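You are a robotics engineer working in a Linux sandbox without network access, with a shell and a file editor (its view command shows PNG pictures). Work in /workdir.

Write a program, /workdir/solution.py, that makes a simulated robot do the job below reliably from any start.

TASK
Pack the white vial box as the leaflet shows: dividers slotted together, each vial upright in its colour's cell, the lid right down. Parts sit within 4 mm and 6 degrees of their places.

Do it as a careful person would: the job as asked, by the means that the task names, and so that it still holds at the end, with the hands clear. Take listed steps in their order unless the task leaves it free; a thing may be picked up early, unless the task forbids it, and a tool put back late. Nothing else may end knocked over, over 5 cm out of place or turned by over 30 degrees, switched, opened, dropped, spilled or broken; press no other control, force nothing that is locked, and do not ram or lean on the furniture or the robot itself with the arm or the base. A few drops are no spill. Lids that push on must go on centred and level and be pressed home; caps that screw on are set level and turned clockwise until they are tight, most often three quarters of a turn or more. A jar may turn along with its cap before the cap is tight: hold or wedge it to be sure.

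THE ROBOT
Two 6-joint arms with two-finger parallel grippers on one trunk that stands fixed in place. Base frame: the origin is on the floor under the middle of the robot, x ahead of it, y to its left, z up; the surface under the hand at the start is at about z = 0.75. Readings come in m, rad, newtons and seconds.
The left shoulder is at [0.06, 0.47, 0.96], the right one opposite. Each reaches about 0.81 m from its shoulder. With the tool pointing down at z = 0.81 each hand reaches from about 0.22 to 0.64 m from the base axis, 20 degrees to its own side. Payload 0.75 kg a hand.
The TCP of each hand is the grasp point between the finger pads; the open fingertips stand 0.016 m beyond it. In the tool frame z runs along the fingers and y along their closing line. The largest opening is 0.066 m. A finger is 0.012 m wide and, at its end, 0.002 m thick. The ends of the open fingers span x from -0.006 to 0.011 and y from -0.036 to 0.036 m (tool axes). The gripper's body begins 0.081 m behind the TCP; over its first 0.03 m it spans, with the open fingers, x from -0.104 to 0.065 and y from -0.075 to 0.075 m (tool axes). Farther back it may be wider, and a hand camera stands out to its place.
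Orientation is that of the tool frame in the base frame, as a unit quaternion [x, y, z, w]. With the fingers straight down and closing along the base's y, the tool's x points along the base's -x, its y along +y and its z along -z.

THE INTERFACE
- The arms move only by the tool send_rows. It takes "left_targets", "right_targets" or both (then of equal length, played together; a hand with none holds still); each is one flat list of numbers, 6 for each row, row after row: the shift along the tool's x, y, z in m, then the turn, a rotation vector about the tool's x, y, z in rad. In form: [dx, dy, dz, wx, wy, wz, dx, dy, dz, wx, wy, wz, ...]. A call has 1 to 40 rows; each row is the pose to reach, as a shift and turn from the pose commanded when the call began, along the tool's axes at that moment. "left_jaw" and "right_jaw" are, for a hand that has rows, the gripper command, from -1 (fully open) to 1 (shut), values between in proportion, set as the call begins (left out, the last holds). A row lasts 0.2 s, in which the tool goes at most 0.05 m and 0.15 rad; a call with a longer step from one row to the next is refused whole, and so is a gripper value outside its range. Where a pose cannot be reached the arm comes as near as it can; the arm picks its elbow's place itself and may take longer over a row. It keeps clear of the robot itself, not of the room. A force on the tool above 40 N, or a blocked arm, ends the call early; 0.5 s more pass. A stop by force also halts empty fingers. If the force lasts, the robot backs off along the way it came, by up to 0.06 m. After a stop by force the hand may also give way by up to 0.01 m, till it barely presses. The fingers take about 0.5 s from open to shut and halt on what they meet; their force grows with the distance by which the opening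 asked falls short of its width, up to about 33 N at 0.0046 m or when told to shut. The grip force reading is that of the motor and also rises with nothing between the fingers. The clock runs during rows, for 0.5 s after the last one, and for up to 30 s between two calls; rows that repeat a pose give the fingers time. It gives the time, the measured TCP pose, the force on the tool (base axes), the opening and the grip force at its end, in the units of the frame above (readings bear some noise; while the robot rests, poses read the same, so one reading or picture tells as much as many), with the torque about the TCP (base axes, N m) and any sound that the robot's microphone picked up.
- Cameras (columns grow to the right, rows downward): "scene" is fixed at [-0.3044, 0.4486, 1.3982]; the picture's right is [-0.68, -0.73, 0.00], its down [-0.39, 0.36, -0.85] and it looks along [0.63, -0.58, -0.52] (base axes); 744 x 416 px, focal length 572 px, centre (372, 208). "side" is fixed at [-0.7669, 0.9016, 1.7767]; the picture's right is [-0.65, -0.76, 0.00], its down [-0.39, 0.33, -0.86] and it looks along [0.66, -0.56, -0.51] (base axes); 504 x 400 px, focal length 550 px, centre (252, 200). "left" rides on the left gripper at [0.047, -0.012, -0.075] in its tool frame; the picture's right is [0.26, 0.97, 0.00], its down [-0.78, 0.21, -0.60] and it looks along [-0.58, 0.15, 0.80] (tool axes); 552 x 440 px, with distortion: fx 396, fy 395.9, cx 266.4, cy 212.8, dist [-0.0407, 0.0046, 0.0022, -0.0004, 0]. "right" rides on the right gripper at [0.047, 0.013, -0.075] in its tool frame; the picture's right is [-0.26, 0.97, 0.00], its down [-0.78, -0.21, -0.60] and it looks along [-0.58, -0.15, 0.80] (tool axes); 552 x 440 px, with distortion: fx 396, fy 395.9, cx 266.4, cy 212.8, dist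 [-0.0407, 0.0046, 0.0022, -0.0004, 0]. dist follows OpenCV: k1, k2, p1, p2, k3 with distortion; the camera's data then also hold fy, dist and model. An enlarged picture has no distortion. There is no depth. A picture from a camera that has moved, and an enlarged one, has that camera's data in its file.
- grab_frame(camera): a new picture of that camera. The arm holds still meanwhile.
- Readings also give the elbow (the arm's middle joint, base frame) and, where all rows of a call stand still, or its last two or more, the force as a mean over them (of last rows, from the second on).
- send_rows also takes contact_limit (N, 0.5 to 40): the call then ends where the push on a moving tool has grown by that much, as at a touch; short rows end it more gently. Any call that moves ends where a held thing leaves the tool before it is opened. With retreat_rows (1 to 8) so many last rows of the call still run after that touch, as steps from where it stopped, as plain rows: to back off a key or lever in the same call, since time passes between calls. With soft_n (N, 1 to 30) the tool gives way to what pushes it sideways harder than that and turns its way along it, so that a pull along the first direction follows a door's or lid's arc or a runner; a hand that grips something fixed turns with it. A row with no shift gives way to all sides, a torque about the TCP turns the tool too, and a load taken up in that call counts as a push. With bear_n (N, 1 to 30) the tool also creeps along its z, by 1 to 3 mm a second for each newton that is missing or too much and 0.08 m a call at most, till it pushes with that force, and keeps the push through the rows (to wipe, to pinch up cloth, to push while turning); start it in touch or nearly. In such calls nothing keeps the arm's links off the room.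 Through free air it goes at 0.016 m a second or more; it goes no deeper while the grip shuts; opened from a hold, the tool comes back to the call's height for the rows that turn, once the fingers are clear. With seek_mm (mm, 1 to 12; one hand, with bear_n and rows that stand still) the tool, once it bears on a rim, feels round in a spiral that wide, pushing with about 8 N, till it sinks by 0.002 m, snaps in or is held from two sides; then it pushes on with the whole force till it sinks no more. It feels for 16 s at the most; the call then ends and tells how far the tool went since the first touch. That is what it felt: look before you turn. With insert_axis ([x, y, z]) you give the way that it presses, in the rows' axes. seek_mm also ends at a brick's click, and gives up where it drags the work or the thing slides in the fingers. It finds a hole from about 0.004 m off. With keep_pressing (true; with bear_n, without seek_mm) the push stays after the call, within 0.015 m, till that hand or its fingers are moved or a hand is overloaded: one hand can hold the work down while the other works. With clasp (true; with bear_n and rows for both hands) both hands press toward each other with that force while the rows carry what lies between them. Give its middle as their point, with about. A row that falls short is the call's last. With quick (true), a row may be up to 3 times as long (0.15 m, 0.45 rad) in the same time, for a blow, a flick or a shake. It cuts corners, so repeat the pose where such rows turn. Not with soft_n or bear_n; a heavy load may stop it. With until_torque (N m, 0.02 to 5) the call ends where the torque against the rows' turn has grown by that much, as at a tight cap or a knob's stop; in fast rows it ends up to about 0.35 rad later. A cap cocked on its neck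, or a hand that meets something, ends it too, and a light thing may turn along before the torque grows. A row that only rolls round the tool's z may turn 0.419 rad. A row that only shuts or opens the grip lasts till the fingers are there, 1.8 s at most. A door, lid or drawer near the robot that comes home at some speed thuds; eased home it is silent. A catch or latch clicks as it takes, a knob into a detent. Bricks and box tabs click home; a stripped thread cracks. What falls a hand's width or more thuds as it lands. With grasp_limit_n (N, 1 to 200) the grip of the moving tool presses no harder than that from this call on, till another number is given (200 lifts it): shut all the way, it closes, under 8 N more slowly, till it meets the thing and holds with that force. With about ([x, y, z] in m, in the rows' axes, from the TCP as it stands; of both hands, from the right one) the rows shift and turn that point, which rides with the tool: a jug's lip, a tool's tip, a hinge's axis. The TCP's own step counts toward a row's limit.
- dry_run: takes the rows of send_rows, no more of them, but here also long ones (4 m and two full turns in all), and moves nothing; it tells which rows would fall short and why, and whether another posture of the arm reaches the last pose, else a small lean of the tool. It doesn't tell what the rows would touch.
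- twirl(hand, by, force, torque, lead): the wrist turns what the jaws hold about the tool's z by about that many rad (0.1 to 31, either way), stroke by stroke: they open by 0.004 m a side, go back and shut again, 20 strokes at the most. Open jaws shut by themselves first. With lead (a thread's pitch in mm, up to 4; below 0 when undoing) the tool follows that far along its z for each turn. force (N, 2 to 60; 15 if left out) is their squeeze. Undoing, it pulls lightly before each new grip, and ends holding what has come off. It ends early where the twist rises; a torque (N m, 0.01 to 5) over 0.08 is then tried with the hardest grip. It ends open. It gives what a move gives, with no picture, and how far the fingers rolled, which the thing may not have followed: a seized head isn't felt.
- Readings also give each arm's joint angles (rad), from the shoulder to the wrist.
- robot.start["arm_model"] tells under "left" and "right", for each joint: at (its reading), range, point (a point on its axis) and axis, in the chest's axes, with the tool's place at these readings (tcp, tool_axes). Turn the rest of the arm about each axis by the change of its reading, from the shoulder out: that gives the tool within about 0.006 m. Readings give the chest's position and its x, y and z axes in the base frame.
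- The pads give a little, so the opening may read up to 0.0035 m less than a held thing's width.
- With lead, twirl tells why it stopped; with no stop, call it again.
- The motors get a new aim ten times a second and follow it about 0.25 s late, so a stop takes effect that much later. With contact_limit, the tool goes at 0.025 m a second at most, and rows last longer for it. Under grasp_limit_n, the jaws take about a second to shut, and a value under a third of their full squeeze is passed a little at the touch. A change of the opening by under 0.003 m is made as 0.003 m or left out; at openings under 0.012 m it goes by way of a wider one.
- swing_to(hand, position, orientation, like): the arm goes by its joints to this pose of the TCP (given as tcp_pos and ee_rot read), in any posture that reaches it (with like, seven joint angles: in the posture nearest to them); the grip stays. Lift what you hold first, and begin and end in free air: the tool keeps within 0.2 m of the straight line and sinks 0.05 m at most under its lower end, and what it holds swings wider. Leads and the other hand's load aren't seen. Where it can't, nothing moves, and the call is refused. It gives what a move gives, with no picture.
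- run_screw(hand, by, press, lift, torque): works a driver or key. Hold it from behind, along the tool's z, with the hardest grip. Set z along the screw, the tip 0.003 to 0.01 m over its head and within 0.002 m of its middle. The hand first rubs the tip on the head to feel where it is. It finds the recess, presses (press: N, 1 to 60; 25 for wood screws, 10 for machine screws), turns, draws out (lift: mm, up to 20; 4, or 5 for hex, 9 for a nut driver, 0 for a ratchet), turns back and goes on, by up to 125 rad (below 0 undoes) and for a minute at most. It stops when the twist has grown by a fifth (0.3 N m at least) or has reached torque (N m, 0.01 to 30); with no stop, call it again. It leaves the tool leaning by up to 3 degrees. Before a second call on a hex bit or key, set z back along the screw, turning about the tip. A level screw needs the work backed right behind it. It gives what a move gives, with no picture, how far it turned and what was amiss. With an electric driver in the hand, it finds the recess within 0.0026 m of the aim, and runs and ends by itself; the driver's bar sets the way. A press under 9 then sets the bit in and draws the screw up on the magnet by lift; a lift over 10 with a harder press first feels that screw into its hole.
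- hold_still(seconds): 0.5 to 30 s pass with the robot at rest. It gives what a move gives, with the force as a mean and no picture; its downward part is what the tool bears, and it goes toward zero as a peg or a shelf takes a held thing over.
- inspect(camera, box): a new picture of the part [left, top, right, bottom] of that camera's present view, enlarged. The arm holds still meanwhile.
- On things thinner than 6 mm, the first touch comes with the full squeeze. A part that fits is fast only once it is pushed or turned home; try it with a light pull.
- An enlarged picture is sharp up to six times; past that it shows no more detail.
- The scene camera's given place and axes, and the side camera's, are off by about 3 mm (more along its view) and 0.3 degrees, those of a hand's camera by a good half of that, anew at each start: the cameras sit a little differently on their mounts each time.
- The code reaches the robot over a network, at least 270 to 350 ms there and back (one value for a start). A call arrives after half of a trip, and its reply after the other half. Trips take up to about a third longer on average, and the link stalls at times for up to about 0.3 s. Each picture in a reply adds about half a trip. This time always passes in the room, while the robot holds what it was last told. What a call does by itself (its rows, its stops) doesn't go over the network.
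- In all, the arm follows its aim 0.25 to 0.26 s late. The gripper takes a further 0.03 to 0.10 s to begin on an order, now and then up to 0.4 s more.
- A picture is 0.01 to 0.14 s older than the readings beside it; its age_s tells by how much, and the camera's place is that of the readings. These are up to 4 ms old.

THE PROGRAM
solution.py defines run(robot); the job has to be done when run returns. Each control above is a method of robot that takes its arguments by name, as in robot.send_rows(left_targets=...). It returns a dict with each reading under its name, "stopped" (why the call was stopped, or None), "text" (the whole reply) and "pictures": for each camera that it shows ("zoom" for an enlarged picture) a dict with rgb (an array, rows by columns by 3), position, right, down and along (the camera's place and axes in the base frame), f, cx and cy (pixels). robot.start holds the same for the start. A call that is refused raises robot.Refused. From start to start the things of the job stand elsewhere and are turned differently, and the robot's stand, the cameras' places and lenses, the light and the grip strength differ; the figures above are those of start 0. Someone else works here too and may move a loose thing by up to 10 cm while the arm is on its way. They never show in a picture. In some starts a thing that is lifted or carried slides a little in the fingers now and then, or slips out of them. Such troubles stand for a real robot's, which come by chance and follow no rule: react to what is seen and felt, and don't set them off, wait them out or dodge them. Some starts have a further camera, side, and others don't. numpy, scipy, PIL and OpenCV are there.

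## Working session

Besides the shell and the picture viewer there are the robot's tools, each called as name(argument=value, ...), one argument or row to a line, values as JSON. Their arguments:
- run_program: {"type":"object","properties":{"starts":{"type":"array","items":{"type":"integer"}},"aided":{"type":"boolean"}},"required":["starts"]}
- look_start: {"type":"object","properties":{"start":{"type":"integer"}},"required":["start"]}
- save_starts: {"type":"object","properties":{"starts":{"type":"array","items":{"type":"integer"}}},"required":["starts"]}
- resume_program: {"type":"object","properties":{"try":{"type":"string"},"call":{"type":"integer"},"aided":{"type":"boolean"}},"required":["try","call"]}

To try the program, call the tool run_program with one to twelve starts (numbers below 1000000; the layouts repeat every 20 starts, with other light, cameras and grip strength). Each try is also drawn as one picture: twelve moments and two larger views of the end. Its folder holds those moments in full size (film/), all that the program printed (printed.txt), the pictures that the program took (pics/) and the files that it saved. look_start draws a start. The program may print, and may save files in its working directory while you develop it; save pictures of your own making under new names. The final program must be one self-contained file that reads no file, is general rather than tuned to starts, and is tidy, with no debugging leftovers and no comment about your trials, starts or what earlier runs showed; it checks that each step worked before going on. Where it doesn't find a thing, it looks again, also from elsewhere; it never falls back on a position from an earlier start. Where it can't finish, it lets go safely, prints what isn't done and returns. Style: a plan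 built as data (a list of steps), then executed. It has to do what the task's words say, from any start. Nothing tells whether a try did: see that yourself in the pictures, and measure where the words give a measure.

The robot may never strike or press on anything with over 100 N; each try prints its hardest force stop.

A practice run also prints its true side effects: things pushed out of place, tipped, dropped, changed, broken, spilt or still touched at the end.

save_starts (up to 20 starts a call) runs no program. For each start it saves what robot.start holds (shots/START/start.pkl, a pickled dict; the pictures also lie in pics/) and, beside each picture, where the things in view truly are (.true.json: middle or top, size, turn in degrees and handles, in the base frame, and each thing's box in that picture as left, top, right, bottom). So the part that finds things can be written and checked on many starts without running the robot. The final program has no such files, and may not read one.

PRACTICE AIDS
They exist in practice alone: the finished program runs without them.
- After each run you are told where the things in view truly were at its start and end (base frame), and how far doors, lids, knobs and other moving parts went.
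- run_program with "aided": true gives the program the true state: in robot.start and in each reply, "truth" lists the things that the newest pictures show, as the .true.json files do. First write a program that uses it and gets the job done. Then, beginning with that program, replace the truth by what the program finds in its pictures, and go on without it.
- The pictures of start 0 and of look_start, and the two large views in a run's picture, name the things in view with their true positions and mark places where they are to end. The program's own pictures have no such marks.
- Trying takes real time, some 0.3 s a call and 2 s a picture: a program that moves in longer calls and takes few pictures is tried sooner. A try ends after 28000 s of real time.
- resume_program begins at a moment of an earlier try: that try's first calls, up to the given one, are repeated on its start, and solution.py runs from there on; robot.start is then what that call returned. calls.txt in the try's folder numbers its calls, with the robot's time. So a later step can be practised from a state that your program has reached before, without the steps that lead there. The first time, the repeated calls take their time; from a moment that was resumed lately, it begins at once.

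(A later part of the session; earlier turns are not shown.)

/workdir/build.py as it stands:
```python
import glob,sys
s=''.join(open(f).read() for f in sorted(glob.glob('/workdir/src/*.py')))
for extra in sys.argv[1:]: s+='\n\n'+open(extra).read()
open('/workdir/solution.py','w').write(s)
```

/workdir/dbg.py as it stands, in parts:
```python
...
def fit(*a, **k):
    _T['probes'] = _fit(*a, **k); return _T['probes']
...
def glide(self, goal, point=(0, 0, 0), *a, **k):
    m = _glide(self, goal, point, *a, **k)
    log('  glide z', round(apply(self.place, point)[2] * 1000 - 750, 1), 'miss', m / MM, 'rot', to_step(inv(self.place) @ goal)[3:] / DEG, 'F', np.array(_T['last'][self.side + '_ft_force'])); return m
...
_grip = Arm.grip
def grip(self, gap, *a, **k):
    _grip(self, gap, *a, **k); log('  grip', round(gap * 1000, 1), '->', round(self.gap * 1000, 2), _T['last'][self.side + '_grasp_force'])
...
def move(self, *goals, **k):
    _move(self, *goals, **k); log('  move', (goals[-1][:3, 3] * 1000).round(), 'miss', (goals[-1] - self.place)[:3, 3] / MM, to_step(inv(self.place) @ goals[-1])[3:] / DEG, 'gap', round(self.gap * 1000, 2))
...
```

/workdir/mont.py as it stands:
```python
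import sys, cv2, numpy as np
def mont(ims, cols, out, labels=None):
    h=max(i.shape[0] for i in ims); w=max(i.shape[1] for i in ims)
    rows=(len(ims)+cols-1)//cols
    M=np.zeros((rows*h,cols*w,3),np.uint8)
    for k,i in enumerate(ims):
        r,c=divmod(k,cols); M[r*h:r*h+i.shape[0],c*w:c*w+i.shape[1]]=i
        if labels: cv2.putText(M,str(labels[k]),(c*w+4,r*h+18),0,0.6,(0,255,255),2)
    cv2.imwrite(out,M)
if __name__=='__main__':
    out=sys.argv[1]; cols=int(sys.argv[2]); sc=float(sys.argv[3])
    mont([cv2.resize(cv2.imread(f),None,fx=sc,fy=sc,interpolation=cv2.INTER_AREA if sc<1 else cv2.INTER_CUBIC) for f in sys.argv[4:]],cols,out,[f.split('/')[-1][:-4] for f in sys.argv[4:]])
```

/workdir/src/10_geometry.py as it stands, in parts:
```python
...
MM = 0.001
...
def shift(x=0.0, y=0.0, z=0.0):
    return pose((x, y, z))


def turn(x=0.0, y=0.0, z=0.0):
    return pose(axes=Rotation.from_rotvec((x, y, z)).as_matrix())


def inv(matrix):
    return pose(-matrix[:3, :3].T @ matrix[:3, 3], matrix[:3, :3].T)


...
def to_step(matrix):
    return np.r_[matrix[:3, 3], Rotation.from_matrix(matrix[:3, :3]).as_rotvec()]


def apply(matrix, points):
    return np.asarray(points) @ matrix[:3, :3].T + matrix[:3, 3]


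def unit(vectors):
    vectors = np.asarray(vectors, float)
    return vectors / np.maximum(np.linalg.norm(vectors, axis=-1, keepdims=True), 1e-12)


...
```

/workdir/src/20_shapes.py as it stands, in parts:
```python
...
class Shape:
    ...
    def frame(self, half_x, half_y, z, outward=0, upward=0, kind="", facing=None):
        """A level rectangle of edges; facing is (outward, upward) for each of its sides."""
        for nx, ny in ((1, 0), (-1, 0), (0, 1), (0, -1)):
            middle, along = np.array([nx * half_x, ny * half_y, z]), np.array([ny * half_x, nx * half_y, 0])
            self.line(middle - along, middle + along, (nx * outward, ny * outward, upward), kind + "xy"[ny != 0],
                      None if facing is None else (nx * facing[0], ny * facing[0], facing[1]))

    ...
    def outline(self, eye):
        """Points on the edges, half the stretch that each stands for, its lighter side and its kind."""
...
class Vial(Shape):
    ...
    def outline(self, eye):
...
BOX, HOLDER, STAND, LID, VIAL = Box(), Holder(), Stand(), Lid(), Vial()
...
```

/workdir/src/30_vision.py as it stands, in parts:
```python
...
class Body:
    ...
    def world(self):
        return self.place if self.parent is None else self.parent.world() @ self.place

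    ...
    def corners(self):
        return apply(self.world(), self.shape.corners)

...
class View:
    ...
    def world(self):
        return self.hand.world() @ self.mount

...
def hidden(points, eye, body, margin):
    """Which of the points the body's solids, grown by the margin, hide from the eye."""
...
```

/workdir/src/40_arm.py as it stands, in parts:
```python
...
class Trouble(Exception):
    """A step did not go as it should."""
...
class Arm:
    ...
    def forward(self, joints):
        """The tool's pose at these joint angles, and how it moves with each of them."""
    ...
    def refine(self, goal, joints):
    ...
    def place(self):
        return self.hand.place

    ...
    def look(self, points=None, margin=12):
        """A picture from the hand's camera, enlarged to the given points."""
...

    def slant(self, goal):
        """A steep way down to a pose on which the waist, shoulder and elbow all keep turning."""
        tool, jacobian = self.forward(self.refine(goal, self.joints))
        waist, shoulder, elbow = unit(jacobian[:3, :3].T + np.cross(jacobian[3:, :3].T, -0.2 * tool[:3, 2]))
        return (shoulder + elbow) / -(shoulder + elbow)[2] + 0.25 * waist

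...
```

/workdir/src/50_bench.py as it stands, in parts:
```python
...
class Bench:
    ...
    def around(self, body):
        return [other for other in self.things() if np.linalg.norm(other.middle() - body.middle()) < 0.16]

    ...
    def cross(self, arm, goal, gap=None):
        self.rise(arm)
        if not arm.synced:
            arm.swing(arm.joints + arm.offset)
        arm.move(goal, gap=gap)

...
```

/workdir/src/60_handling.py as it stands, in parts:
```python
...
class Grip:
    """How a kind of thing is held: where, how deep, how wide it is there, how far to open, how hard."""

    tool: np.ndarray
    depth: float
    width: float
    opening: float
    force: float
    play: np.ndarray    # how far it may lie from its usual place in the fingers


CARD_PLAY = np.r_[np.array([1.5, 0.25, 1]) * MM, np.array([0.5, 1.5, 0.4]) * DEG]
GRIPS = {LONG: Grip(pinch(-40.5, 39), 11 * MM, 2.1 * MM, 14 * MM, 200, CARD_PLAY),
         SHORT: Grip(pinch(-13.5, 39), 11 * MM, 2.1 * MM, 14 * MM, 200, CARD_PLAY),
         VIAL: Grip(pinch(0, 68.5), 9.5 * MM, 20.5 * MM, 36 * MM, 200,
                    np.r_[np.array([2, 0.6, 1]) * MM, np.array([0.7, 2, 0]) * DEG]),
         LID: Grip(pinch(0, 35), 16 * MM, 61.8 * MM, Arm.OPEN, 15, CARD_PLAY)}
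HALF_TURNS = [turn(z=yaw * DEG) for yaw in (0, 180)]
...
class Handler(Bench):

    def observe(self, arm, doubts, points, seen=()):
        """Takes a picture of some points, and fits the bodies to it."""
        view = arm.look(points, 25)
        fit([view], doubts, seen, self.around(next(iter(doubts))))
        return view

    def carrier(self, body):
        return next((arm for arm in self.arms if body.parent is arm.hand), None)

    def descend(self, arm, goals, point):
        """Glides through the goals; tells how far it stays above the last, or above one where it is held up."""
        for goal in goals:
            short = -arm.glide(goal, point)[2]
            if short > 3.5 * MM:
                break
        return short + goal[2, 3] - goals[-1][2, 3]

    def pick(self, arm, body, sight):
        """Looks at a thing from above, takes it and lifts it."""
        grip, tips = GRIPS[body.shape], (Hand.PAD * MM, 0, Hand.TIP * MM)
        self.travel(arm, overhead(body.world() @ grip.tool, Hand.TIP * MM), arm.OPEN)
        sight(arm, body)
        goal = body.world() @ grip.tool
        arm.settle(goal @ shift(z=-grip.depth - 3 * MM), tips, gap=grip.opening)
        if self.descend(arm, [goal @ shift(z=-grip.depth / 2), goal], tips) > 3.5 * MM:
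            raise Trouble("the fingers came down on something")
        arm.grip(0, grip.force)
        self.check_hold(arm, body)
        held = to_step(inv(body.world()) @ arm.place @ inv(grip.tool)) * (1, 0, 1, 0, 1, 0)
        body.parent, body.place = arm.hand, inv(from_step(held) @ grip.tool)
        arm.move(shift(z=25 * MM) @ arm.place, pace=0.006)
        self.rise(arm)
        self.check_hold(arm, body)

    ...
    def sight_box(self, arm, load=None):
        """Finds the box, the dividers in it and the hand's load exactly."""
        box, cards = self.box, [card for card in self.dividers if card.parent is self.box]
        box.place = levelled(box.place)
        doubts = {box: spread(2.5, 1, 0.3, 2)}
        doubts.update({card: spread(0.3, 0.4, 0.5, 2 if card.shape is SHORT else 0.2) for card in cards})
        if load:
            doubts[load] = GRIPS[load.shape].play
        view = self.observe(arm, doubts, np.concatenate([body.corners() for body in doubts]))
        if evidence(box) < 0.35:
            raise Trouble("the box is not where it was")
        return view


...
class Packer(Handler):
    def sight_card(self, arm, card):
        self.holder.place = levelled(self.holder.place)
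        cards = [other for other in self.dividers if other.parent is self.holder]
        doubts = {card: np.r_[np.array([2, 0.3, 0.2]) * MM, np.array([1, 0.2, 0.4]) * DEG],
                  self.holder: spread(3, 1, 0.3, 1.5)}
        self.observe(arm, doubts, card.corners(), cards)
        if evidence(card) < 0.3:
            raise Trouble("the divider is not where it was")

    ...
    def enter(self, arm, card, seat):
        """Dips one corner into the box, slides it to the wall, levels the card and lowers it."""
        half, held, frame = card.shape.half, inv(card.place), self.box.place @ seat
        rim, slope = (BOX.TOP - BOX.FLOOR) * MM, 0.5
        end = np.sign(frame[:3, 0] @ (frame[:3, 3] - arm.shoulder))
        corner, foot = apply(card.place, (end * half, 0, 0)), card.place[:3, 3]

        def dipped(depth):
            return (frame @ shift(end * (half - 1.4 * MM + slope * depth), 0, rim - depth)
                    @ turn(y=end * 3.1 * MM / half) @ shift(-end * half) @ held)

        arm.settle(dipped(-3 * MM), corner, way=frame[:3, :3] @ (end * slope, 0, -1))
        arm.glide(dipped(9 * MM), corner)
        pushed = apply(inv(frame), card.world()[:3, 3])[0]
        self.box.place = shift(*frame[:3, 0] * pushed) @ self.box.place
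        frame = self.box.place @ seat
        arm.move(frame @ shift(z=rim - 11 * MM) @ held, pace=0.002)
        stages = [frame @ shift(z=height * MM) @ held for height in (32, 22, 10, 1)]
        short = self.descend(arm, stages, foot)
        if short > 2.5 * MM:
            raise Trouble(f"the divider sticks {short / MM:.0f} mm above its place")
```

run_program(
  starts=[0,1,4],
)

```text
start 0: the program ran to its end; ended at 134 s after 68 calls; force stops 0; side effects: keep long is still touched; picture: runs/017_start0/film.png
truly, at the start (base frame, m): white vial box middle [0.365, -0.104, 0.778], turned -65.0 degrees; long card divider middle [0.303, -0.325, 0.78], turned -87.0 degrees; short card divider middle [0.236, -0.282, 0.78], turned -87.0 degrees; short card divider middle [0.239, -0.348, 0.78], turned -87.0 degrees; short card divider middle [0.242, -0.414, 0.78], turned -87.0 degrees; white box lid middle [0.405, -0.317, 0.78], turned -83.0 degrees; red sealed vial middle [0.372, 0.165, 0.793], turned -90.0 degrees; red sealed vial middle [0.308, 0.115, 0.793], turned -90.0 degrees; yellow sealed vial middle [0.308, 0.215, 0.793], turned -90.0 degrees; yellow sealed vial middle [0.372, 0.065, 0.793], turned -90.0 degrees; green sealed vial middle [0.216, -0.127, 0.789], turned -88.0 degrees; green sealed vial middle [0.372, 0.215, 0.793], turned -90.0 degrees; blue sealed vial middle [0.372, 0.115, 0.793], turned -90.0 degrees; blue sealed vial middle [0.308, 0.165, 0.793], turned -90.0 degrees; vial stand middle [0.34, 0.14, 0.761], turned -90.0 degrees; headspace cap middle [0.555, -0.31, 0.821], turned -90.0 degrees
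truly, at the end (base frame, m): white vial box middle [0.362, -0.095, 0.778], turned -65.0 degrees; long card divider middle [0.363, -0.096, 0.812], turned -65.0 degrees; short card divider middle [0.235, -0.282, 0.78], turned -87.0 degrees; short card divider middle [0.239, -0.348, 0.78], turned -87.0 degrees; short card divider middle [0.242, -0.414, 0.78], turned -87.0 degrees; white box lid middle [0.404, -0.317, 0.78], turned -83.0 degrees; red sealed vial middle [0.372, 0.165, 0.793], turned -90.0 degrees; red sealed vial middle [0.308, 0.115, 0.793], turned -90.0 degrees; yellow sealed vial middle [0.308, 0.215, 0.793], turned -90.0 degrees; yellow sealed vial middle [0.372, 0.065, 0.793], turned -90.0 degrees; green sealed vial middle [0.216, -0.127, 0.789], turned -88.0 degrees; green sealed vial middle [0.372, 0.215, 0.793], turned -90.0 degrees; blue sealed vial middle [0.372, 0.115, 0.793], turned -90.0 degrees; blue sealed vial middle [0.308, 0.165, 0.793], turned -90.0 degrees; vial stand middle [0.34, 0.14, 0.761], turned -90.0 degrees; preparation rack middle [0.59, -0.2, 0.761], turned -90.0 degrees
long divider: the divider sticks 38 mm above its place
long divider: the divider sticks 37 mm above its place
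Not done: long divider, short divider 1, short divider 2, short divider 3

start 1: the program ran to its end; ended at 114 s after 71 calls; force stops 0; side effects: keep long is still touched; picture: runs/017_start1/film.png
truly, at the start (base frame, m): white vial box middle [0.419, -0.129, 0.778], turned -78.0 degrees; long card divider middle [0.365, -0.325, 0.78], turned -69.0 degrees; short card divider middle [0.288, -0.305, 0.78], turned -69.0 degrees; short card divider middle [0.312, -0.367, 0.78], turned -69.0 degrees; short card divider middle [0.335, -0.429, 0.78], turned -69.0 degrees; white box lid middle [0.473, -0.29, 0.78], turned -18.0 degrees; red sealed vial middle [0.422, 0.165, 0.793], turned -90.0 degrees; red sealed vial middle [0.358, 0.115, 0.793], turned -90.0 degrees; yellow sealed vial middle [0.358, 0.215, 0.793], turned -90.0 degrees; yellow sealed vial middle [0.422, 0.065, 0.793], turned -90.0 degrees; green sealed vial middle [0.322, -0.125, 0.789], turned -166.0 degrees; green sealed vial middle [0.422, 0.215, 0.793], turned -90.0 degrees; blue sealed vial middle [0.422, 0.115, 0.793], turned -90.0 degrees; blue sealed vial middle [0.358, 0.165, 0.793], turned -90.0 degrees; vial stand middle [0.39, 0.14, 0.761], turned -90.0 degrees; divider holder middle [0.382, -0.34, 0.759], turned -69.0 degrees
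truly, at the end (base frame, m): white vial box middle [0.419, -0.126, 0.778], turned -78.0 degrees; long card divider middle [0.42, -0.125, 0.818], turned -78.0 degrees; short card divider middle [0.288, -0.305, 0.78], turned -69.0 degrees; short card divider middle [0.311, -0.367, 0.78], turned -69.0 degrees; short card divider middle [0.334, -0.429, 0.78], turned -69.0 degrees; white box lid middle [0.473, -0.29, 0.78], turned -18.0 degrees; red sealed vial middle [0.422, 0.165, 0.793], turned -90.0 degrees; red sealed vial middle [0.358, 0.115, 0.793], turned -90.0 degrees; yellow sealed vial middle [0.358, 0.215, 0.793], turned -90.0 degrees; yellow sealed vial middle [0.422, 0.065, 0.793], turned -90.0 degrees; green sealed vial middle [0.322, -0.125, 0.789], turned -166.0 degrees; green sealed vial middle [0.422, 0.215, 0.793], turned -90.0 degrees; blue sealed vial middle [0.422, 0.115, 0.793], turned -90.0 degrees; blue sealed vial middle [0.358, 0.165, 0.793], turned -90.0 degrees; divider holder middle [0.381, -0.34, 0.759], turned -69.0 degrees; preparation rack middle [0.64, -0.2, 0.761], turned -90.0 degrees
long divider: the right hand does not come to rest at its place
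long divider: the divider sticks 39 mm above its place
Not done: long divider, short divider 1, short divider 2, short divider 3

start 4: the program ran to its end; ended at 111 s after 65 calls; force stops 0; side effects: keep long is still touched; picture: runs/017_start4/film.png
truly, at the start (base frame, m): white vial box middle [0.367, -0.06, 0.778], turned -107.0 degrees; long card divider middle [0.322, -0.275, 0.78], turned -84.0 degrees; short card divider middle [0.253, -0.235, 0.78], turned -84.0 degrees; short card divider middle [0.26, -0.301, 0.78], turned -84.0 degrees; short card divider middle [0.266, -0.367, 0.78], turned -84.0 degrees; white box lid middle [0.422, -0.276, 0.78], turned -106.0 degrees; red sealed vial middle [0.372, 0.215, 0.793], turned -90.0 degrees; red sealed vial middle [0.308, 0.165, 0.793], turned -90.0 degrees; yellow sealed vial middle [0.308, 0.265, 0.793], turned -90.0 degrees; yellow sealed vial middle [0.306, 0.04, 0.789], turned 103.0 degrees; green sealed vial middle [0.308, 0.115, 0.793], turned -90.0 degrees; green sealed vial middle [0.35, 0.366, 0.789], turned -157.0 degrees; blue sealed vial middle [0.372, 0.165, 0.793], turned -90.0 degrees; blue sealed vial middle [0.308, 0.215, 0.793], turned -90.0 degrees; vial stand middle [0.34, 0.19, 0.761], turned -90.0 degrees; vial box leaflet middle [0.589, 0.204, 0.883], turned -96.0 degrees
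truly, at the end (base frame, m): white vial box middle [0.37, -0.058, 0.778], turned -107.0 degrees; long card divider middle [0.371, -0.058, 0.815], turned -107.0 degrees; short card divider middle [0.253, -0.235, 0.78], turned -84.0 degrees; short card divider middle [0.259, -0.301, 0.78], turned -84.0 degrees; short card divider middle [0.266, -0.367, 0.78], turned -84.0 degrees; white box lid middle [0.421, -0.276, 0.78], turned -106.0 degrees; red sealed vial middle [0.372, 0.215, 0.793], turned -90.0 degrees; red sealed vial middle [0.308, 0.165, 0.793], turned -90.0 degrees; yellow sealed vial middle [0.308, 0.265, 0.793], turned -90.0 degrees; yellow sealed vial middle [0.306, 0.04, 0.789], turned 103.0 degrees; green sealed vial middle [0.308, 0.115, 0.793], turned -90.0 degrees; green sealed vial middle [0.35, 0.366, 0.789], turned -157.0 degrees; blue sealed vial middle [0.372, 0.165, 0.793], turned -90.0 degrees; blue sealed vial middle [0.308, 0.215, 0.793], turned -90.0 degrees; vial cap middle [0.554, -0.1, 0.782], turned -90.0 degrees; vial cap middle [0.554, -0.143, 0.782], turned -90.0 degrees
long divider: the divider sticks 38 mm above its place
long divider: the divider sticks 37 mm above its place
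Not done: long divider, short divider 1, short divider 2, short divider 3
```

```bash
cd /workdir && cat runs/017_start0/log.txt; sed -n 15,60p runs/017_start1/log.txt; ls runs/017_start0; python3 mont.py v/a.png 3 0.8 runs/017_start0/o0[123].jpg runs/017_start1/o0[123].jpg
```

```text
[  0     0] ==== find the things
[ 17    36]   move [300. 340. 950.] miss [-0.7  0.6 -0. ] [ 0.  -0.2 -0.1] gap 66.1
[ 26    56]   move [ 300. -340.  950.] miss [-0.5 -0.3 -3. ] [0.6 0.3 0. ] gap 66.1
[ 34    72]      box None [ 364.9 -104.4  750. ] -65 0.64
[ 34    72]      stand None [340.3 138.9 750. ] 90 0.74
[ 34    72]      holder None [ 311.  -342.8  750. ] -88 0.74
[ 34    72]      lid None [ 403.1 -316.2  755.6] 97 0.73
[ 34    72]      long None [ 300.3 -323.1  755. ] -88 0.85
[ 34    72]      short None [ 233.8 -279.5  754.9] -88 0.94
[ 34    72]      short None [ 236.1 -345.4  755. ] -88 0.95
[ 34    72]      short None [ 238.4 -411.4  755.1] -88 0.83
[ 34    72]      vial green [ 215.6 -125.2  750. ] 0 0.0
[ 34    72]      vial yellow [371.9  64.3 754. ] 0 0.0
[ 34    72]      vial blue [372.9 114.3 754. ] 0 0.0
[ 34    72]      vial red [307.9 115.3 754. ] 0 0.0
[ 34    72]      vial red [372.9 164.3 754. ] 0 0.0
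[ 34    72]      vial blue [308.9 165.3 754. ] 0 0.0
[ 34    72]      vial yellow [308.9 215.3 754. ] 0 0.0
[ 34    72]      vial green [373.9 215.3 754. ] 0 0.0
[ 34    72] ==== long divider
[ 35    82]   move [300. 340. 950.] miss [-0.   0.2 -2.2] [0.5 0.3 0.2] gap 66.1
[ 36    84]   move [ 299. -286.  866.] miss [-0.3 -0.6  1. ] [ 0.1 -0.1  0.1] gap 66.1
[ 37    84] o01 right
[ 37    84]      long  [-0.1  0.  -0.   0.  -0.  -0. ] sup 0.82 n 103 sd [0.5 0.2 0.2 0.2 0.2 0.1]
[ 37    84]      holder  [0.7 0.3 1.4 0.3 0.1 0.2] sup 0.75 n 131 sd [0.2 0.1 0.2 0.1 0.1 0.1]
[ 38    87]   move [ 304. -287.  837.] miss [-0.7  0.5  0.3] [-0.1  0.2 -0. ] gap 14.3
[ 39    88]   glide z 63.8 miss [-0.3 -0.   0.5] rot [-0.1  0.   0.3] F [1.2 0.1 3.3]
[ 40    89]   glide z 60.0 miss [-0.2 -0.4 -0.7] rot [-0.1  0.   0.3] F [ 2.4 -0.1  2.4]
[ 41    91]   glide z 51.2 miss [ 0.8  0.5 -0.3] rot [-0.1  0.1  0.2] F [1.1 0.9 3.1]
[ 42    92]   glide z 44.7 miss [0.7 0.2 0.7] rot [-0.3  0.2  0.2] F [ 0.  -0.6  2.8]
[ 43    94]   grip 0 -> 0.7 32.5
[ 44    95]   move [ 299. -287.  835.] miss [ 0.4  0.2 -0.7] [ 0.1  0.1 -0.1] gap 0.7
[ 45    97]   move [ 298. -287.  904.] miss [ 0.3 -0.6 -0.2] [0.1 0.1 0.3] gap 0.7
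[ 46   100]   move [349. -71. 905.] miss [2.3 1.9 0.5] [ 0.   0.1 -0.4] gap 0.7
[ 47   100] o02 right
[ 47   100]      box  [-0.8 -0.   0.   0.2 -0.   0.1] sup 0.75 n 184 sd [0.2 0.2 0.5 0.2 0.2 0.3]
[ 47   100]      long HELD [ 1.1  0.1  0.   0.1  0.1 -0.2] sup 0.66 n 20 sd [0.9 0.2 1.  0.3 1.1 0.3]
[ 48   102]   move [350. -74. 875.] miss [-0.6  0.2 -0.9] [ 0.3 -0.3  0.1] gap 0.7
[ 49   104]   glide z 63.5 miss [0.4 0.6 0.5] rot [ 0.1 -0.1  0. ] F [0.4 0.  1.6]
[ 50   105]   glide z 56.3 miss [1.4 1.6 2.7] rot [-0.1  0.1  0.1] F [-1.7 -3.   1.5]
[ 51   107]   move [350. -74. 875.] miss [-0.7  0.7  0.2] [-0.1  0.   0.3] gap 0.7
[ 52   108]   glide z 64.1 miss [-0.2 -0.  -0.1] rot [0.  0.1 0. ] F [-4.  -7.1  0.6]
[ 53   110]   glide z 59.8 miss [-0.3 -0.1 -0.8] rot [0.1 0.  0. ] F [-3.7 -5.2  0.9]
[ 54   112]   glide z 46.4 miss [0.1 0.8 0.7] rot [-0.   0.3  0.1] F [-3.6 -8.5  0.2]
[ 55   114]   move [347. -67. 849.] miss [ 0.2 -0.6  0.2] [ 0.2  0.3 -0.1] gap 0.7
[ 56   116]   glide z 42.0 miss [-0.8 -2.2 -6.8] rot [ 0.7 -0.3  0. ] F [2.5 4.4 0. ]
[ 56   116] PRINT long divider: the divider sticks 38 mm above its place
[ 56   116] ==== long divider
[ 57   117]   move [347. -65. 904.] miss [0.2 0.6 1.4] [-0.2  0.1  0.1] gap 0.7
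[ 58   118]   move [347. -68. 905.] miss [-0.4 -0.8 -0.9] [ 0.3 -0.   0.1] gap 0.7
[ 59   118] o03 right
[ 59   118]      box  [-1.2 -0.1 -0.   0.2 -0.   0.2] sup 0.73 n 190 sd [0.2 0.2 0.5 0.2 0.2 0.3]
[ 59   118]      long HELD [ 0.3  0.   0.   0.1 -0.2 -0. ] sup 0.80 n 19 sd [0.9 0.2 1.  0.3 1.1 0.3]
[ 60   120]   move [349. -71. 875.] miss [ 0.6  0.2 -1. ] [-0.2 -0.1 -0. ] gap 0.7
[ 61   122]   glide z 63.5 miss [0.  0.8 0.5] rot [-0.2 -0.1 -0. ] F [-0.5 -1.1  1.1]
[ 62   123]   glide z 55.8 miss [1.2 2.5 3.2] rot [-0.5  0.2 -0. ] F [-2.5 -5.4  1.1]
[ 63   125]   move [349. -71. 875.] miss [-0.7 -1.4 -1.4] [ 0.6 -0.2  0.1] gap 0.7
[ 64   127]   glide z 67.5 miss [-2.  -2.3 -3.5] rot [ 1.  -0.3 -0.1] F [1.3 0.8 2.7]
[ 65   128]   glide z 58.7 miss [-0.3 -0.4  0.3] rot [ 1.1 -0.3 -0.1] F [1.2 1.  2.2]
[ 66   130]   glide z 46.0 miss [-0.9  1.6  1. ] rot [ 1.  -0.1 -0.1] F [ 0.1 -0.4  2.5]
[ 67   132]   move [346. -64. 849.] miss [-0.1 -1.  -0.3] [-0. -0.  0.] gap 0.7
[ 68   134]   glide z 41.1 miss [-0.3 -1.1 -6. ] rot [ 0.5 -0.3  0. ] F [2.4 6.  2.8]
[ 68   134] PRINT long divider: the divider sticks 37 mm above its place
[ 68   134] PRINT Not done: long divider, short divider 1, short divider 2, short divider 3
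[ 68   134] cpu 27.116675093
[ 34    53]      vial blue [424.6 114.6 754. ] 0 0.0
[ 34    53]      vial blue [360.6 164.6 754. ] 0 0.0
[ 34    53]      vial red [423.6 164.6 754. ] 0 0.0
[ 34    53]      vial yellow [359.6 214.6 754. ] 0 0.0
[ 34    53]      vial green [423.6 214.6 754. ] 0 0.0
[ 34    53] ==== long divider
[ 35    62]   move [300. 340. 950.] miss [ 0.5  1.3 -2. ] [0.1 0.6 0.1] gap 66.0
[ 36    64]   move [ 382. -358.  866.] miss [-0.9  1.8  0.8] [0.2 0.1 0.4] gap 66.0
[ 37    64] o01 right
[ 37    64]      long  [-0.  -0.3  0.   0.1  0.   0. ] sup 0.65 n 102 sd [0.6 0.2 0.2 0.3 0.2 0.1]
[ 37    64]      holder  [ 1.  -0.5  0.2  0.2 -0.3  0.1] sup 0.78 n 123 sd [0.2 0.1 0.3 0.1 0.1 0.1]
[ 38    66]   move [ 387. -360.  836.] miss [0.5 0.  1.3] [-0.1 -0.  -0.1] gap 14.4
[ 39    68]   glide z 63.7 miss [ 0.5 -1.2 -0.4] rot [ 0.1 -0.1 -0.1] F [ 0.7 -0.9  2.3]
[ 40    69]   glide z 58.3 miss [-0.8 -1.1 -0. ] rot [-0.1 -0.2 -0.1] F [ 0.8 -0.4  1.4]
[ 41    71]   move [ 387. -360.  836.] miss [-0.4 -0.   0.3] [-0.1  0.1  0.1] gap 14.4
[ 42    72]   glide z 63.5 miss [-0.7  0.4 -0.2] rot [-0.1  0.1  0.1] F [ 0.8 -0.4  1.3]
[ 43    73]   glide z 58.5 miss [ 0.6 -0.8 -0.2] rot [-0.1  0.2  0.1] F [ 0.7 -0.4  2.2]
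[ 44    74]   glide z 50.2 miss [ 0.4 -1.  -0.4] rot [-0.1  0.2  0.1] F [0.6 0.7 2.4]
[ 45    76]   glide z 44.9 miss [ 0.2 -1.  -0.6] rot [-0.1  0.2  0.1] F [ 1.  -0.2  2.3]
[ 46    77]   grip 0 -> 0.8 28.7
[ 47    79]   move [ 382. -357.  835.] miss [-0.6 -0.8 -0.4] [ 0.1  0.1 -0. ] gap 0.8
[ 48    81]   move [ 383. -357.  905.] miss [ 0.9 -0.  -0.4] [ 0.1 -0.   0. ] gap 0.8
[ 49    83]   move [ 433. -164.  905.] miss [ 3.4  0.7 -2.9] [0.1 0.1 0.2] gap 0.8
[ 50    83] o02 right
[ 50    83]      box  [-0.6 -0.6  0.4  0.  -0.  -0.1] sup 0.69 n 195 sd [0.3 0.2 0.5 0.2 0.2 0.2]
[ 50    83]      long HELD [-1.  -0.  -0.   0.1 -0.5  0.1] sup 0.61 n 22 sd [0.8 0.2 1.  0.4 1.1 0.3]
[ 51    85]   move [ 432. -167.  882.] miss [ 0.1  0.8 -1.6] [ 0.1 -0.1  0.1] gap 0.8
[ 52    86]   glide z 62.1 miss [ 0.4 -0.6  2.3] rot [-0.1 -0.1  0.1] F [-1.3 -1.8  1.5]
[ 53    87]   glide z 57.8 miss [1.  1.9 1.5] rot [ 0.4 -0.3  0.1] F [-3.8 -4.   0.8]
[ 54    89]   move [ 432. -167.  882.] miss [ 0.4  0.8 -0.5] [-0.2  0.1  0.1] gap 0.8
[ 55    90]   glide z 62.1 miss [1.4 0.6 2.2] rot [ 0.  -0.   0.2] F [-1.4 -1.6  1.4]
[ 56    92]   glide z 56.8 miss [1.4 1.1 2.6] rot [ 0.4 -0.1  0.1] F [-5.6 -3.5  0.3]
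[ 57    94]   move [ 432. -167.  882.] miss [-1.3  0.5  0.9] [ 0.   0.1 -0.2] gap 0.8
[ 58    95]   glide z 64.4 miss [-0.4 -0.2 -0.1] rot [-0.1  0.1 -0.3] F [ 0.3 -0.3  3. ]
[ 59    96]   glide z 57.9 miss [2.9 0.2 1.4] rot [ 0.1 -0.1 -0.3] F [-1.2 -1.6  1.3]
[ 60    98]   move [ 432. -167.  882.] miss [-0.4  0.9  0.8] [-0.1  0.2  0.1] gap 0.8
[ 61    99]   glide z 63.9 miss [2.4 1.2 0.4] rot [0.3 0.  0.1] F [-1.5 -2.6  1.5]
[ 62   100]   glide z 55.8 miss [1.7 1.6 3.5] rot [ 0.8 -0.3  0. ] F [-4.9 -6.1  1.1]
[ 62   100] PRINT long divider: the right hand does not come to rest at its place
[ 62   100] ==== long divider
[ 63   102]   move [ 430. -162.  911.] miss [1.5 1.2 1.1] [ 0.2 -0.2 -0.1] gap 0.8
[ 64   103]   move [ 432. -164.  905.] miss [-1.2  1.6  0.9] [-0.2 -0.2 -0.2] gap 0.8
[ 65   103] o03 right
[ 65   103]      box  [ 0.1 -0.   0.3  0.1 -0.   0. ] sup 0.65 n 190 sd [0.2 0.2 0.6 0.2 0.2 0.3]
[ 65   103]      long HELD [-0.1  0.  -0.   0.  -0.  -0. ] sup 0.60 n 21 sd [0.8 0.2 1.  0.4 1.1 0.3]
[ 66   105]   move [ 432. -167.  882.] miss [0.8 0.6 1.8] [ 0.  -0.1  0.3] gap 0.8
calls.txt
film
film.png
log.txt
o01.jpg
o01.pkl
o02.jpg
o02.pkl
o03.jpg
o03.pkl
pics
printed.txt
solution.py
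```

View /workdir/v/a.png

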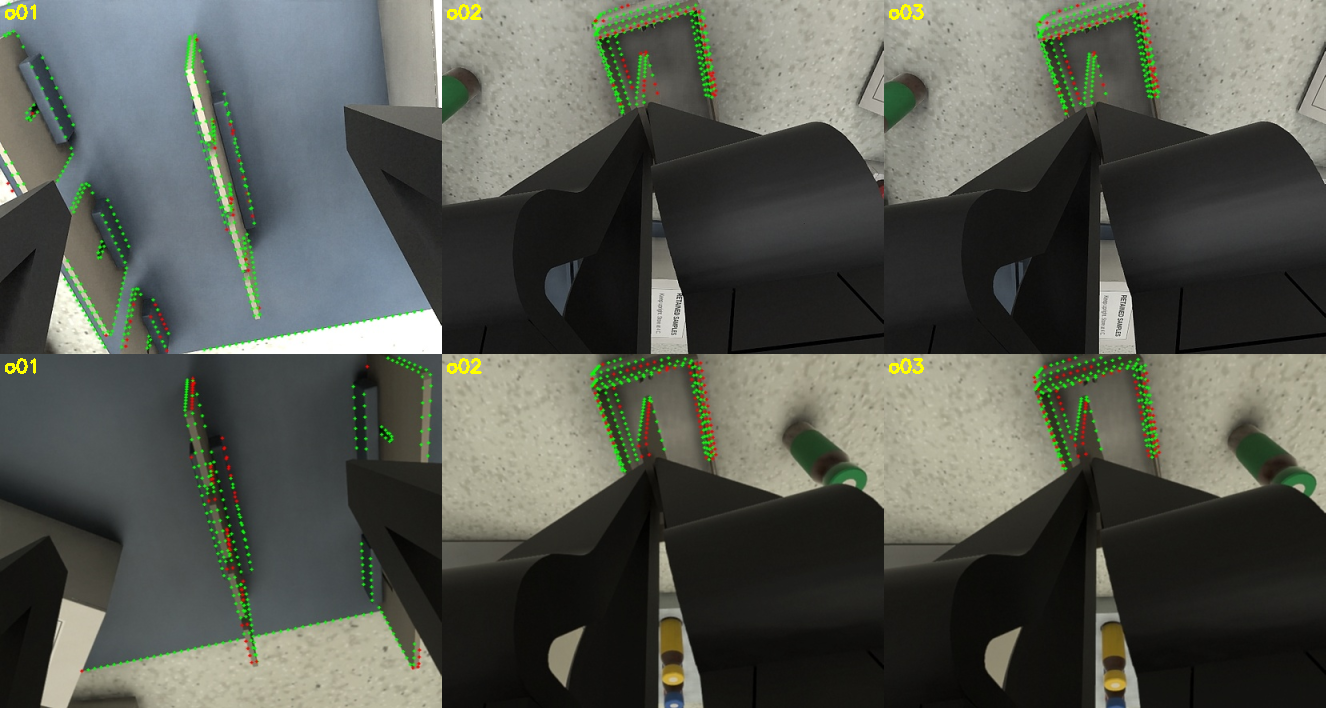

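```bash
cd /workdir && python3 - <<'E'
p='src/40_arm.py'; s=open(p).read()
a=s.index("    def slant(self, goal):"); b=s.index("    def grip(self")
s=s[:a]+'''    def slant(self, goal, onward):
        """A steep way down to a pose on which the waist, shoulder and elbow all keep turning."""
        tool, jacobian = self.forward(self.refine(goal, self.joints))
        waist, shoulder, elbow = unit(jacobian[:3, :3].T + np.cross(jacobian[3:, :3].T, -0.2 * tool[:3, 2]))
        return (shoulder + elbow) / -(shoulder + elbow)[2] + np.copysign(0.25, waist @ onward) * waist

    def settle(self, goal, point, within=0.8 * MM, onward=(0, 0, 0), gap=None):
        """Comes down on a pose in one direction, so that friction is taken up and a point of the tool is right."""
        way = self.slant(goal, onward)
        for attempt in range(5):
            self.move(shift(*(-26 * MM * way)) @ goal, shift(*(-12 * MM * way)) @ goal, pace=0.012, gap=gap)
            for back in (5 * MM, 0):
                miss = self.glide(shift(*(-back * way)) @ goal, point)
            askew = np.linalg.norm(to_step(inv(self.place) @ goal)[3:])
            if max(np.linalg.norm(miss[:2]), askew / 20) < within * (1 + 0.3 * attempt):
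                return
        raise Trouble(f"the {self.side} hand does not come to rest at its place")

'''+s[b:]
open(p,'w').write(s)
p='src/60_handling.py'; s=open(p).read()
a=s.index("    def observe("); b=s.index("    def carrier(")
s=s[:a]+'''    def observe(self, arm, doubts, seen=(), framed=None):
        """Takes a picture of what the hand leaves free of the bodies, and fits them to it."""
        eye = (arm.place @ arm.mount)[:3, 3]
        points = np.concatenate([apply(body.world(), body.shape.outline(apply(inv(body.world()), eye))[0])
                                 for body in framed or doubts])
        view = arm.look(points[~hidden(points, eye, arm.hand, 2 * MM)], 20)
        fit([view], doubts, seen, self.around(next(iter(doubts))))
        return view

'''+s[b:]
s=s.replace("view = self.observe(arm, doubts, np.concatenate([body.corners() for body in doubts]))","view = self.observe(arm, doubts)")
s=s.replace("self.observe(arm, doubts, card.corners(), cards)","self.observe(arm, doubts, cards, [card])")
s=s.replace("tips, gap=grip.opening)","tips, grip.within, gap=grip.opening)")
s=s.replace("    force: float\n","    within: float\n    force: float\n")
s=s.replace("14 * MM, 200,","14 * MM, 1.5 * MM, 200,").replace("36 * MM, 200,","36 * MM, 1.2 * MM, 200,").replace("Arm.OPEN, 15,","Arm.OPEN, 0.7 * MM, 15,")
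a=s.index("        rim, slope = ")
s=s[:a]+'''        inward = frame[:3, 0] @ unit((arm.shoulder - frame[:3, 3]) * (1, 1, 0))
        end, slope, rim = np.sign(inward), 0.5 - 0.15 * abs(inward), (BOX.TOP - BOX.FLOOR) * MM
        corner, foot = apply(card.place, (end * half, 0, 0)), card.place[:3, 3]

        def dipped(depth):
            return (frame @ shift(end * (half - 1.2 * MM + slope * depth), 0, rim - depth)
                    @ turn(y=end * 3.1 * MM / half) @ shift(-end * half) @ held)

        arm.settle(dipped(-3 * MM), corner, 1 * MM, end * frame[:3, 0])
        if self.descend(arm, [dipped(10 * MM)], corner) > 3.5 * MM:
            raise Trouble("the divider came down on the rim")
        pushed = apply(inv(frame), card.world()[:3, 3])[0]
        self.box.place = shift(*frame[:3, 0] * pushed) @ self.box.place
        stages = [self.box.place @ seat @ shift(z=height * MM) @ held for height in (42, 32, 20, 10, 1)]
        arm.move(*stages[:2], pace=0.003)
        short = self.descend(arm, stages[2:], foot)
        if short > 2.5 * MM:
            raise Trouble(f"the divider sticks {short / MM:.0f} mm above its place")
'''
open(p,'w').write(s)
E
python3 build.py dbg.py
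```

```text
(no output)
```

run_program(
  starts=[0,1,4],
)

```text
start 0: the program ran to its end; ended at 273 s after 141 calls; force stops 0; side effects: none; picture: runs/018_start0/film.png
truly, at the start (base frame, m): white vial box middle [0.365, -0.104, 0.778], turned -65.0 degrees; long card divider middle [0.303, -0.325, 0.78], turned -87.0 degrees; short card divider middle [0.236, -0.282, 0.78], turned -87.0 degrees; short card divider middle [0.239, -0.348, 0.78], turned -87.0 degrees; short card divider middle [0.242, -0.414, 0.78], turned -87.0 degrees; white box lid middle [0.405, -0.317, 0.78], turned -83.0 degrees; red sealed vial middle [0.372, 0.165, 0.793], turned -90.0 degrees; red sealed vial middle [0.308, 0.115, 0.793], turned -90.0 degrees; yellow sealed vial middle [0.308, 0.215, 0.793], turned -90.0 degrees; yellow sealed vial middle [0.372, 0.065, 0.793], turned -90.0 degrees; green sealed vial middle [0.216, -0.127, 0.789], turned -88.0 degrees; green sealed vial middle [0.372, 0.215, 0.793], turned -90.0 degrees; blue sealed vial middle [0.372, 0.115, 0.793], turned -90.0 degrees; blue sealed vial middle [0.308, 0.165, 0.793], turned -90.0 degrees; vial stand middle [0.34, 0.14, 0.761], turned -90.0 degrees; headspace cap middle [0.555, -0.31, 0.821], turned -90.0 degrees
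truly, at the end (base frame, m): white vial box middle [0.365, -0.11, 0.778], turned -66.0 degrees; long card divider middle [0.365, -0.11, 0.778], turned -66.0 degrees; short card divider middle [0.354, -0.085, 0.778], turned -157.0 degrees; short card divider middle [0.365, -0.11, 0.778], turned 24.0 degrees; short card divider middle [0.376, -0.134, 0.778], turned 25.0 degrees; white box lid middle [0.404, -0.317, 0.78], turned -83.0 degrees; red sealed vial middle [0.372, 0.165, 0.793], turned -90.0 degrees; red sealed vial middle [0.308, 0.115, 0.793], turned -90.0 degrees; yellow sealed vial middle [0.308, 0.215, 0.793], turned -90.0 degrees; yellow sealed vial middle [0.372, 0.065, 0.793], turned -90.0 degrees; green sealed vial middle [0.216, -0.127, 0.789], turned -88.0 degrees; green sealed vial middle [0.372, 0.215, 0.793], turned -90.0 degrees; blue sealed vial middle [0.372, 0.115, 0.793], turned -90.0 degrees; blue sealed vial middle [0.308, 0.165, 0.793], turned -90.0 degrees; vial cap middle [0.554, -0.15, 0.782], turned -90.0 degrees; vial cap middle [0.554, -0.193, 0.782], turned -90.0 degrees
short divider 3: the divider sticks 21 mm above its place
The box is packed.

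start 1: the program ran to its end; ended at 244 s after 148 calls; force stops 0; side effects: none; picture: runs/018_start1/film.png
truly, at the start (base frame, m): white vial box middle [0.419, -0.129, 0.778], turned -78.0 degrees; long card divider middle [0.365, -0.325, 0.78], turned -69.0 degrees; short card divider middle [0.288, -0.305, 0.78], turned -69.0 degrees; short card divider middle [0.312, -0.367, 0.78], turned -69.0 degrees; short card divider middle [0.335, -0.429, 0.78], turned -69.0 degrees; white box lid middle [0.473, -0.29, 0.78], turned -18.0 degrees; red sealed vial middle [0.422, 0.165, 0.793], turned -90.0 degrees; red sealed vial middle [0.358, 0.115, 0.793], turned -90.0 degrees; yellow sealed vial middle [0.358, 0.215, 0.793], turned -90.0 degrees; yellow sealed vial middle [0.422, 0.065, 0.793], turned -90.0 degrees; green sealed vial middle [0.322, -0.125, 0.789], turned -166.0 degrees; green sealed vial middle [0.422, 0.215, 0.793], turned -90.0 degrees; blue sealed vial middle [0.422, 0.115, 0.793], turned -90.0 degrees; blue sealed vial middle [0.358, 0.165, 0.793], turned -90.0 degrees; vial stand middle [0.39, 0.14, 0.761], turned -90.0 degrees; divider holder middle [0.382, -0.34, 0.759], turned -69.0 degrees
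truly, at the end (base frame, m): white vial box middle [0.412, -0.132, 0.778], turned -78.0 degrees; long card divider middle [0.412, -0.131, 0.778], turned -78.0 degrees; short card divider middle [0.412, -0.132, 0.778], turned -169.0 degrees; short card divider middle [0.417, -0.158, 0.778], turned 13.0 degrees; short card divider middle [0.407, -0.105, 0.778], turned 10.0 degrees; white box lid middle [0.469, -0.293, 0.78], turned -19.0 degrees; red sealed vial middle [0.422, 0.165, 0.793], turned -90.0 degrees; red sealed vial middle [0.358, 0.115, 0.793], turned -90.0 degrees; yellow sealed vial middle [0.358, 0.215, 0.793], turned -90.0 degrees; yellow sealed vial middle [0.422, 0.065, 0.793], turned -90.0 degrees; green sealed vial middle [0.322, -0.125, 0.789], turned -166.0 degrees; green sealed vial middle [0.422, 0.215, 0.793], turned -90.0 degrees; blue sealed vial middle [0.422, 0.115, 0.793], turned -90.0 degrees; blue sealed vial middle [0.358, 0.165, 0.793], turned -90.0 degrees; vial cap middle [0.604, -0.15, 0.782], turned -90.0 degrees; divider holder middle [0.377, -0.342, 0.759], turned -70.0 degrees
short divider 3: the divider sticks 3 mm above its place
The box is packed.

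start 4: the program ran to its end; ended at 218 s after 131 calls; force stops 0; side effects: none; picture: runs/018_start4/film.png
truly, at the start (base frame, m): white vial box middle [0.367, -0.06, 0.778], turned -107.0 degrees; long card divider middle [0.322, -0.275, 0.78], turned -84.0 degrees; short card divider middle [0.253, -0.235, 0.78], turned -84.0 degrees; short card divider middle [0.26, -0.301, 0.78], turned -84.0 degrees; short card divider middle [0.266, -0.367, 0.78], turned -84.0 degrees; white box lid middle [0.422, -0.276, 0.78], turned -106.0 degrees; red sealed vial middle [0.372, 0.215, 0.793], turned -90.0 degrees; red sealed vial middle [0.308, 0.165, 0.793], turned -90.0 degrees; yellow sealed vial middle [0.308, 0.265, 0.793], turned -90.0 degrees; yellow sealed vial middle [0.306, 0.04, 0.789], turned 103.0 degrees; green sealed vial middle [0.308, 0.115, 0.793], turned -90.0 degrees; green sealed vial middle [0.35, 0.366, 0.789], turned -157.0 degrees; blue sealed vial middle [0.372, 0.165, 0.793], turned -90.0 degrees; blue sealed vial middle [0.308, 0.215, 0.793], turned -90.0 degrees; vial stand middle [0.34, 0.19, 0.761], turned -90.0 degrees; vial box leaflet middle [0.589, 0.204, 0.883], turned -96.0 degrees
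truly, at the end (base frame, m): white vial box middle [0.365, -0.067, 0.778], turned -107.0 degrees; long card divider middle [0.365, -0.067, 0.778], turned -107.0 degrees; short card divider middle [0.365, -0.067, 0.778], turned -17.0 degrees; short card divider middle [0.358, -0.092, 0.778], turned -17.0 degrees; short card divider middle [0.373, -0.041, 0.778], turned -17.0 degrees; white box lid middle [0.421, -0.276, 0.78], turned -106.0 degrees; red sealed vial middle [0.372, 0.215, 0.793], turned -90.0 degrees; red sealed vial middle [0.308, 0.165, 0.793], turned -90.0 degrees; yellow sealed vial middle [0.308, 0.265, 0.793], turned -90.0 degrees; yellow sealed vial middle [0.306, 0.04, 0.789], turned 103.0 degrees; green sealed vial middle [0.308, 0.115, 0.793], turned -90.0 degrees; green sealed vial middle [0.35, 0.366, 0.789], turned -157.0 degrees; blue sealed vial middle [0.372, 0.165, 0.793], turned -90.0 degrees; blue sealed vial middle [0.308, 0.215, 0.793], turned -90.0 degrees; vial cap middle [0.554, -0.1, 0.782], turned -90.0 degrees; vial cap middle [0.554, -0.143, 0.782], turned -90.0 degrees
The box is packed.
```

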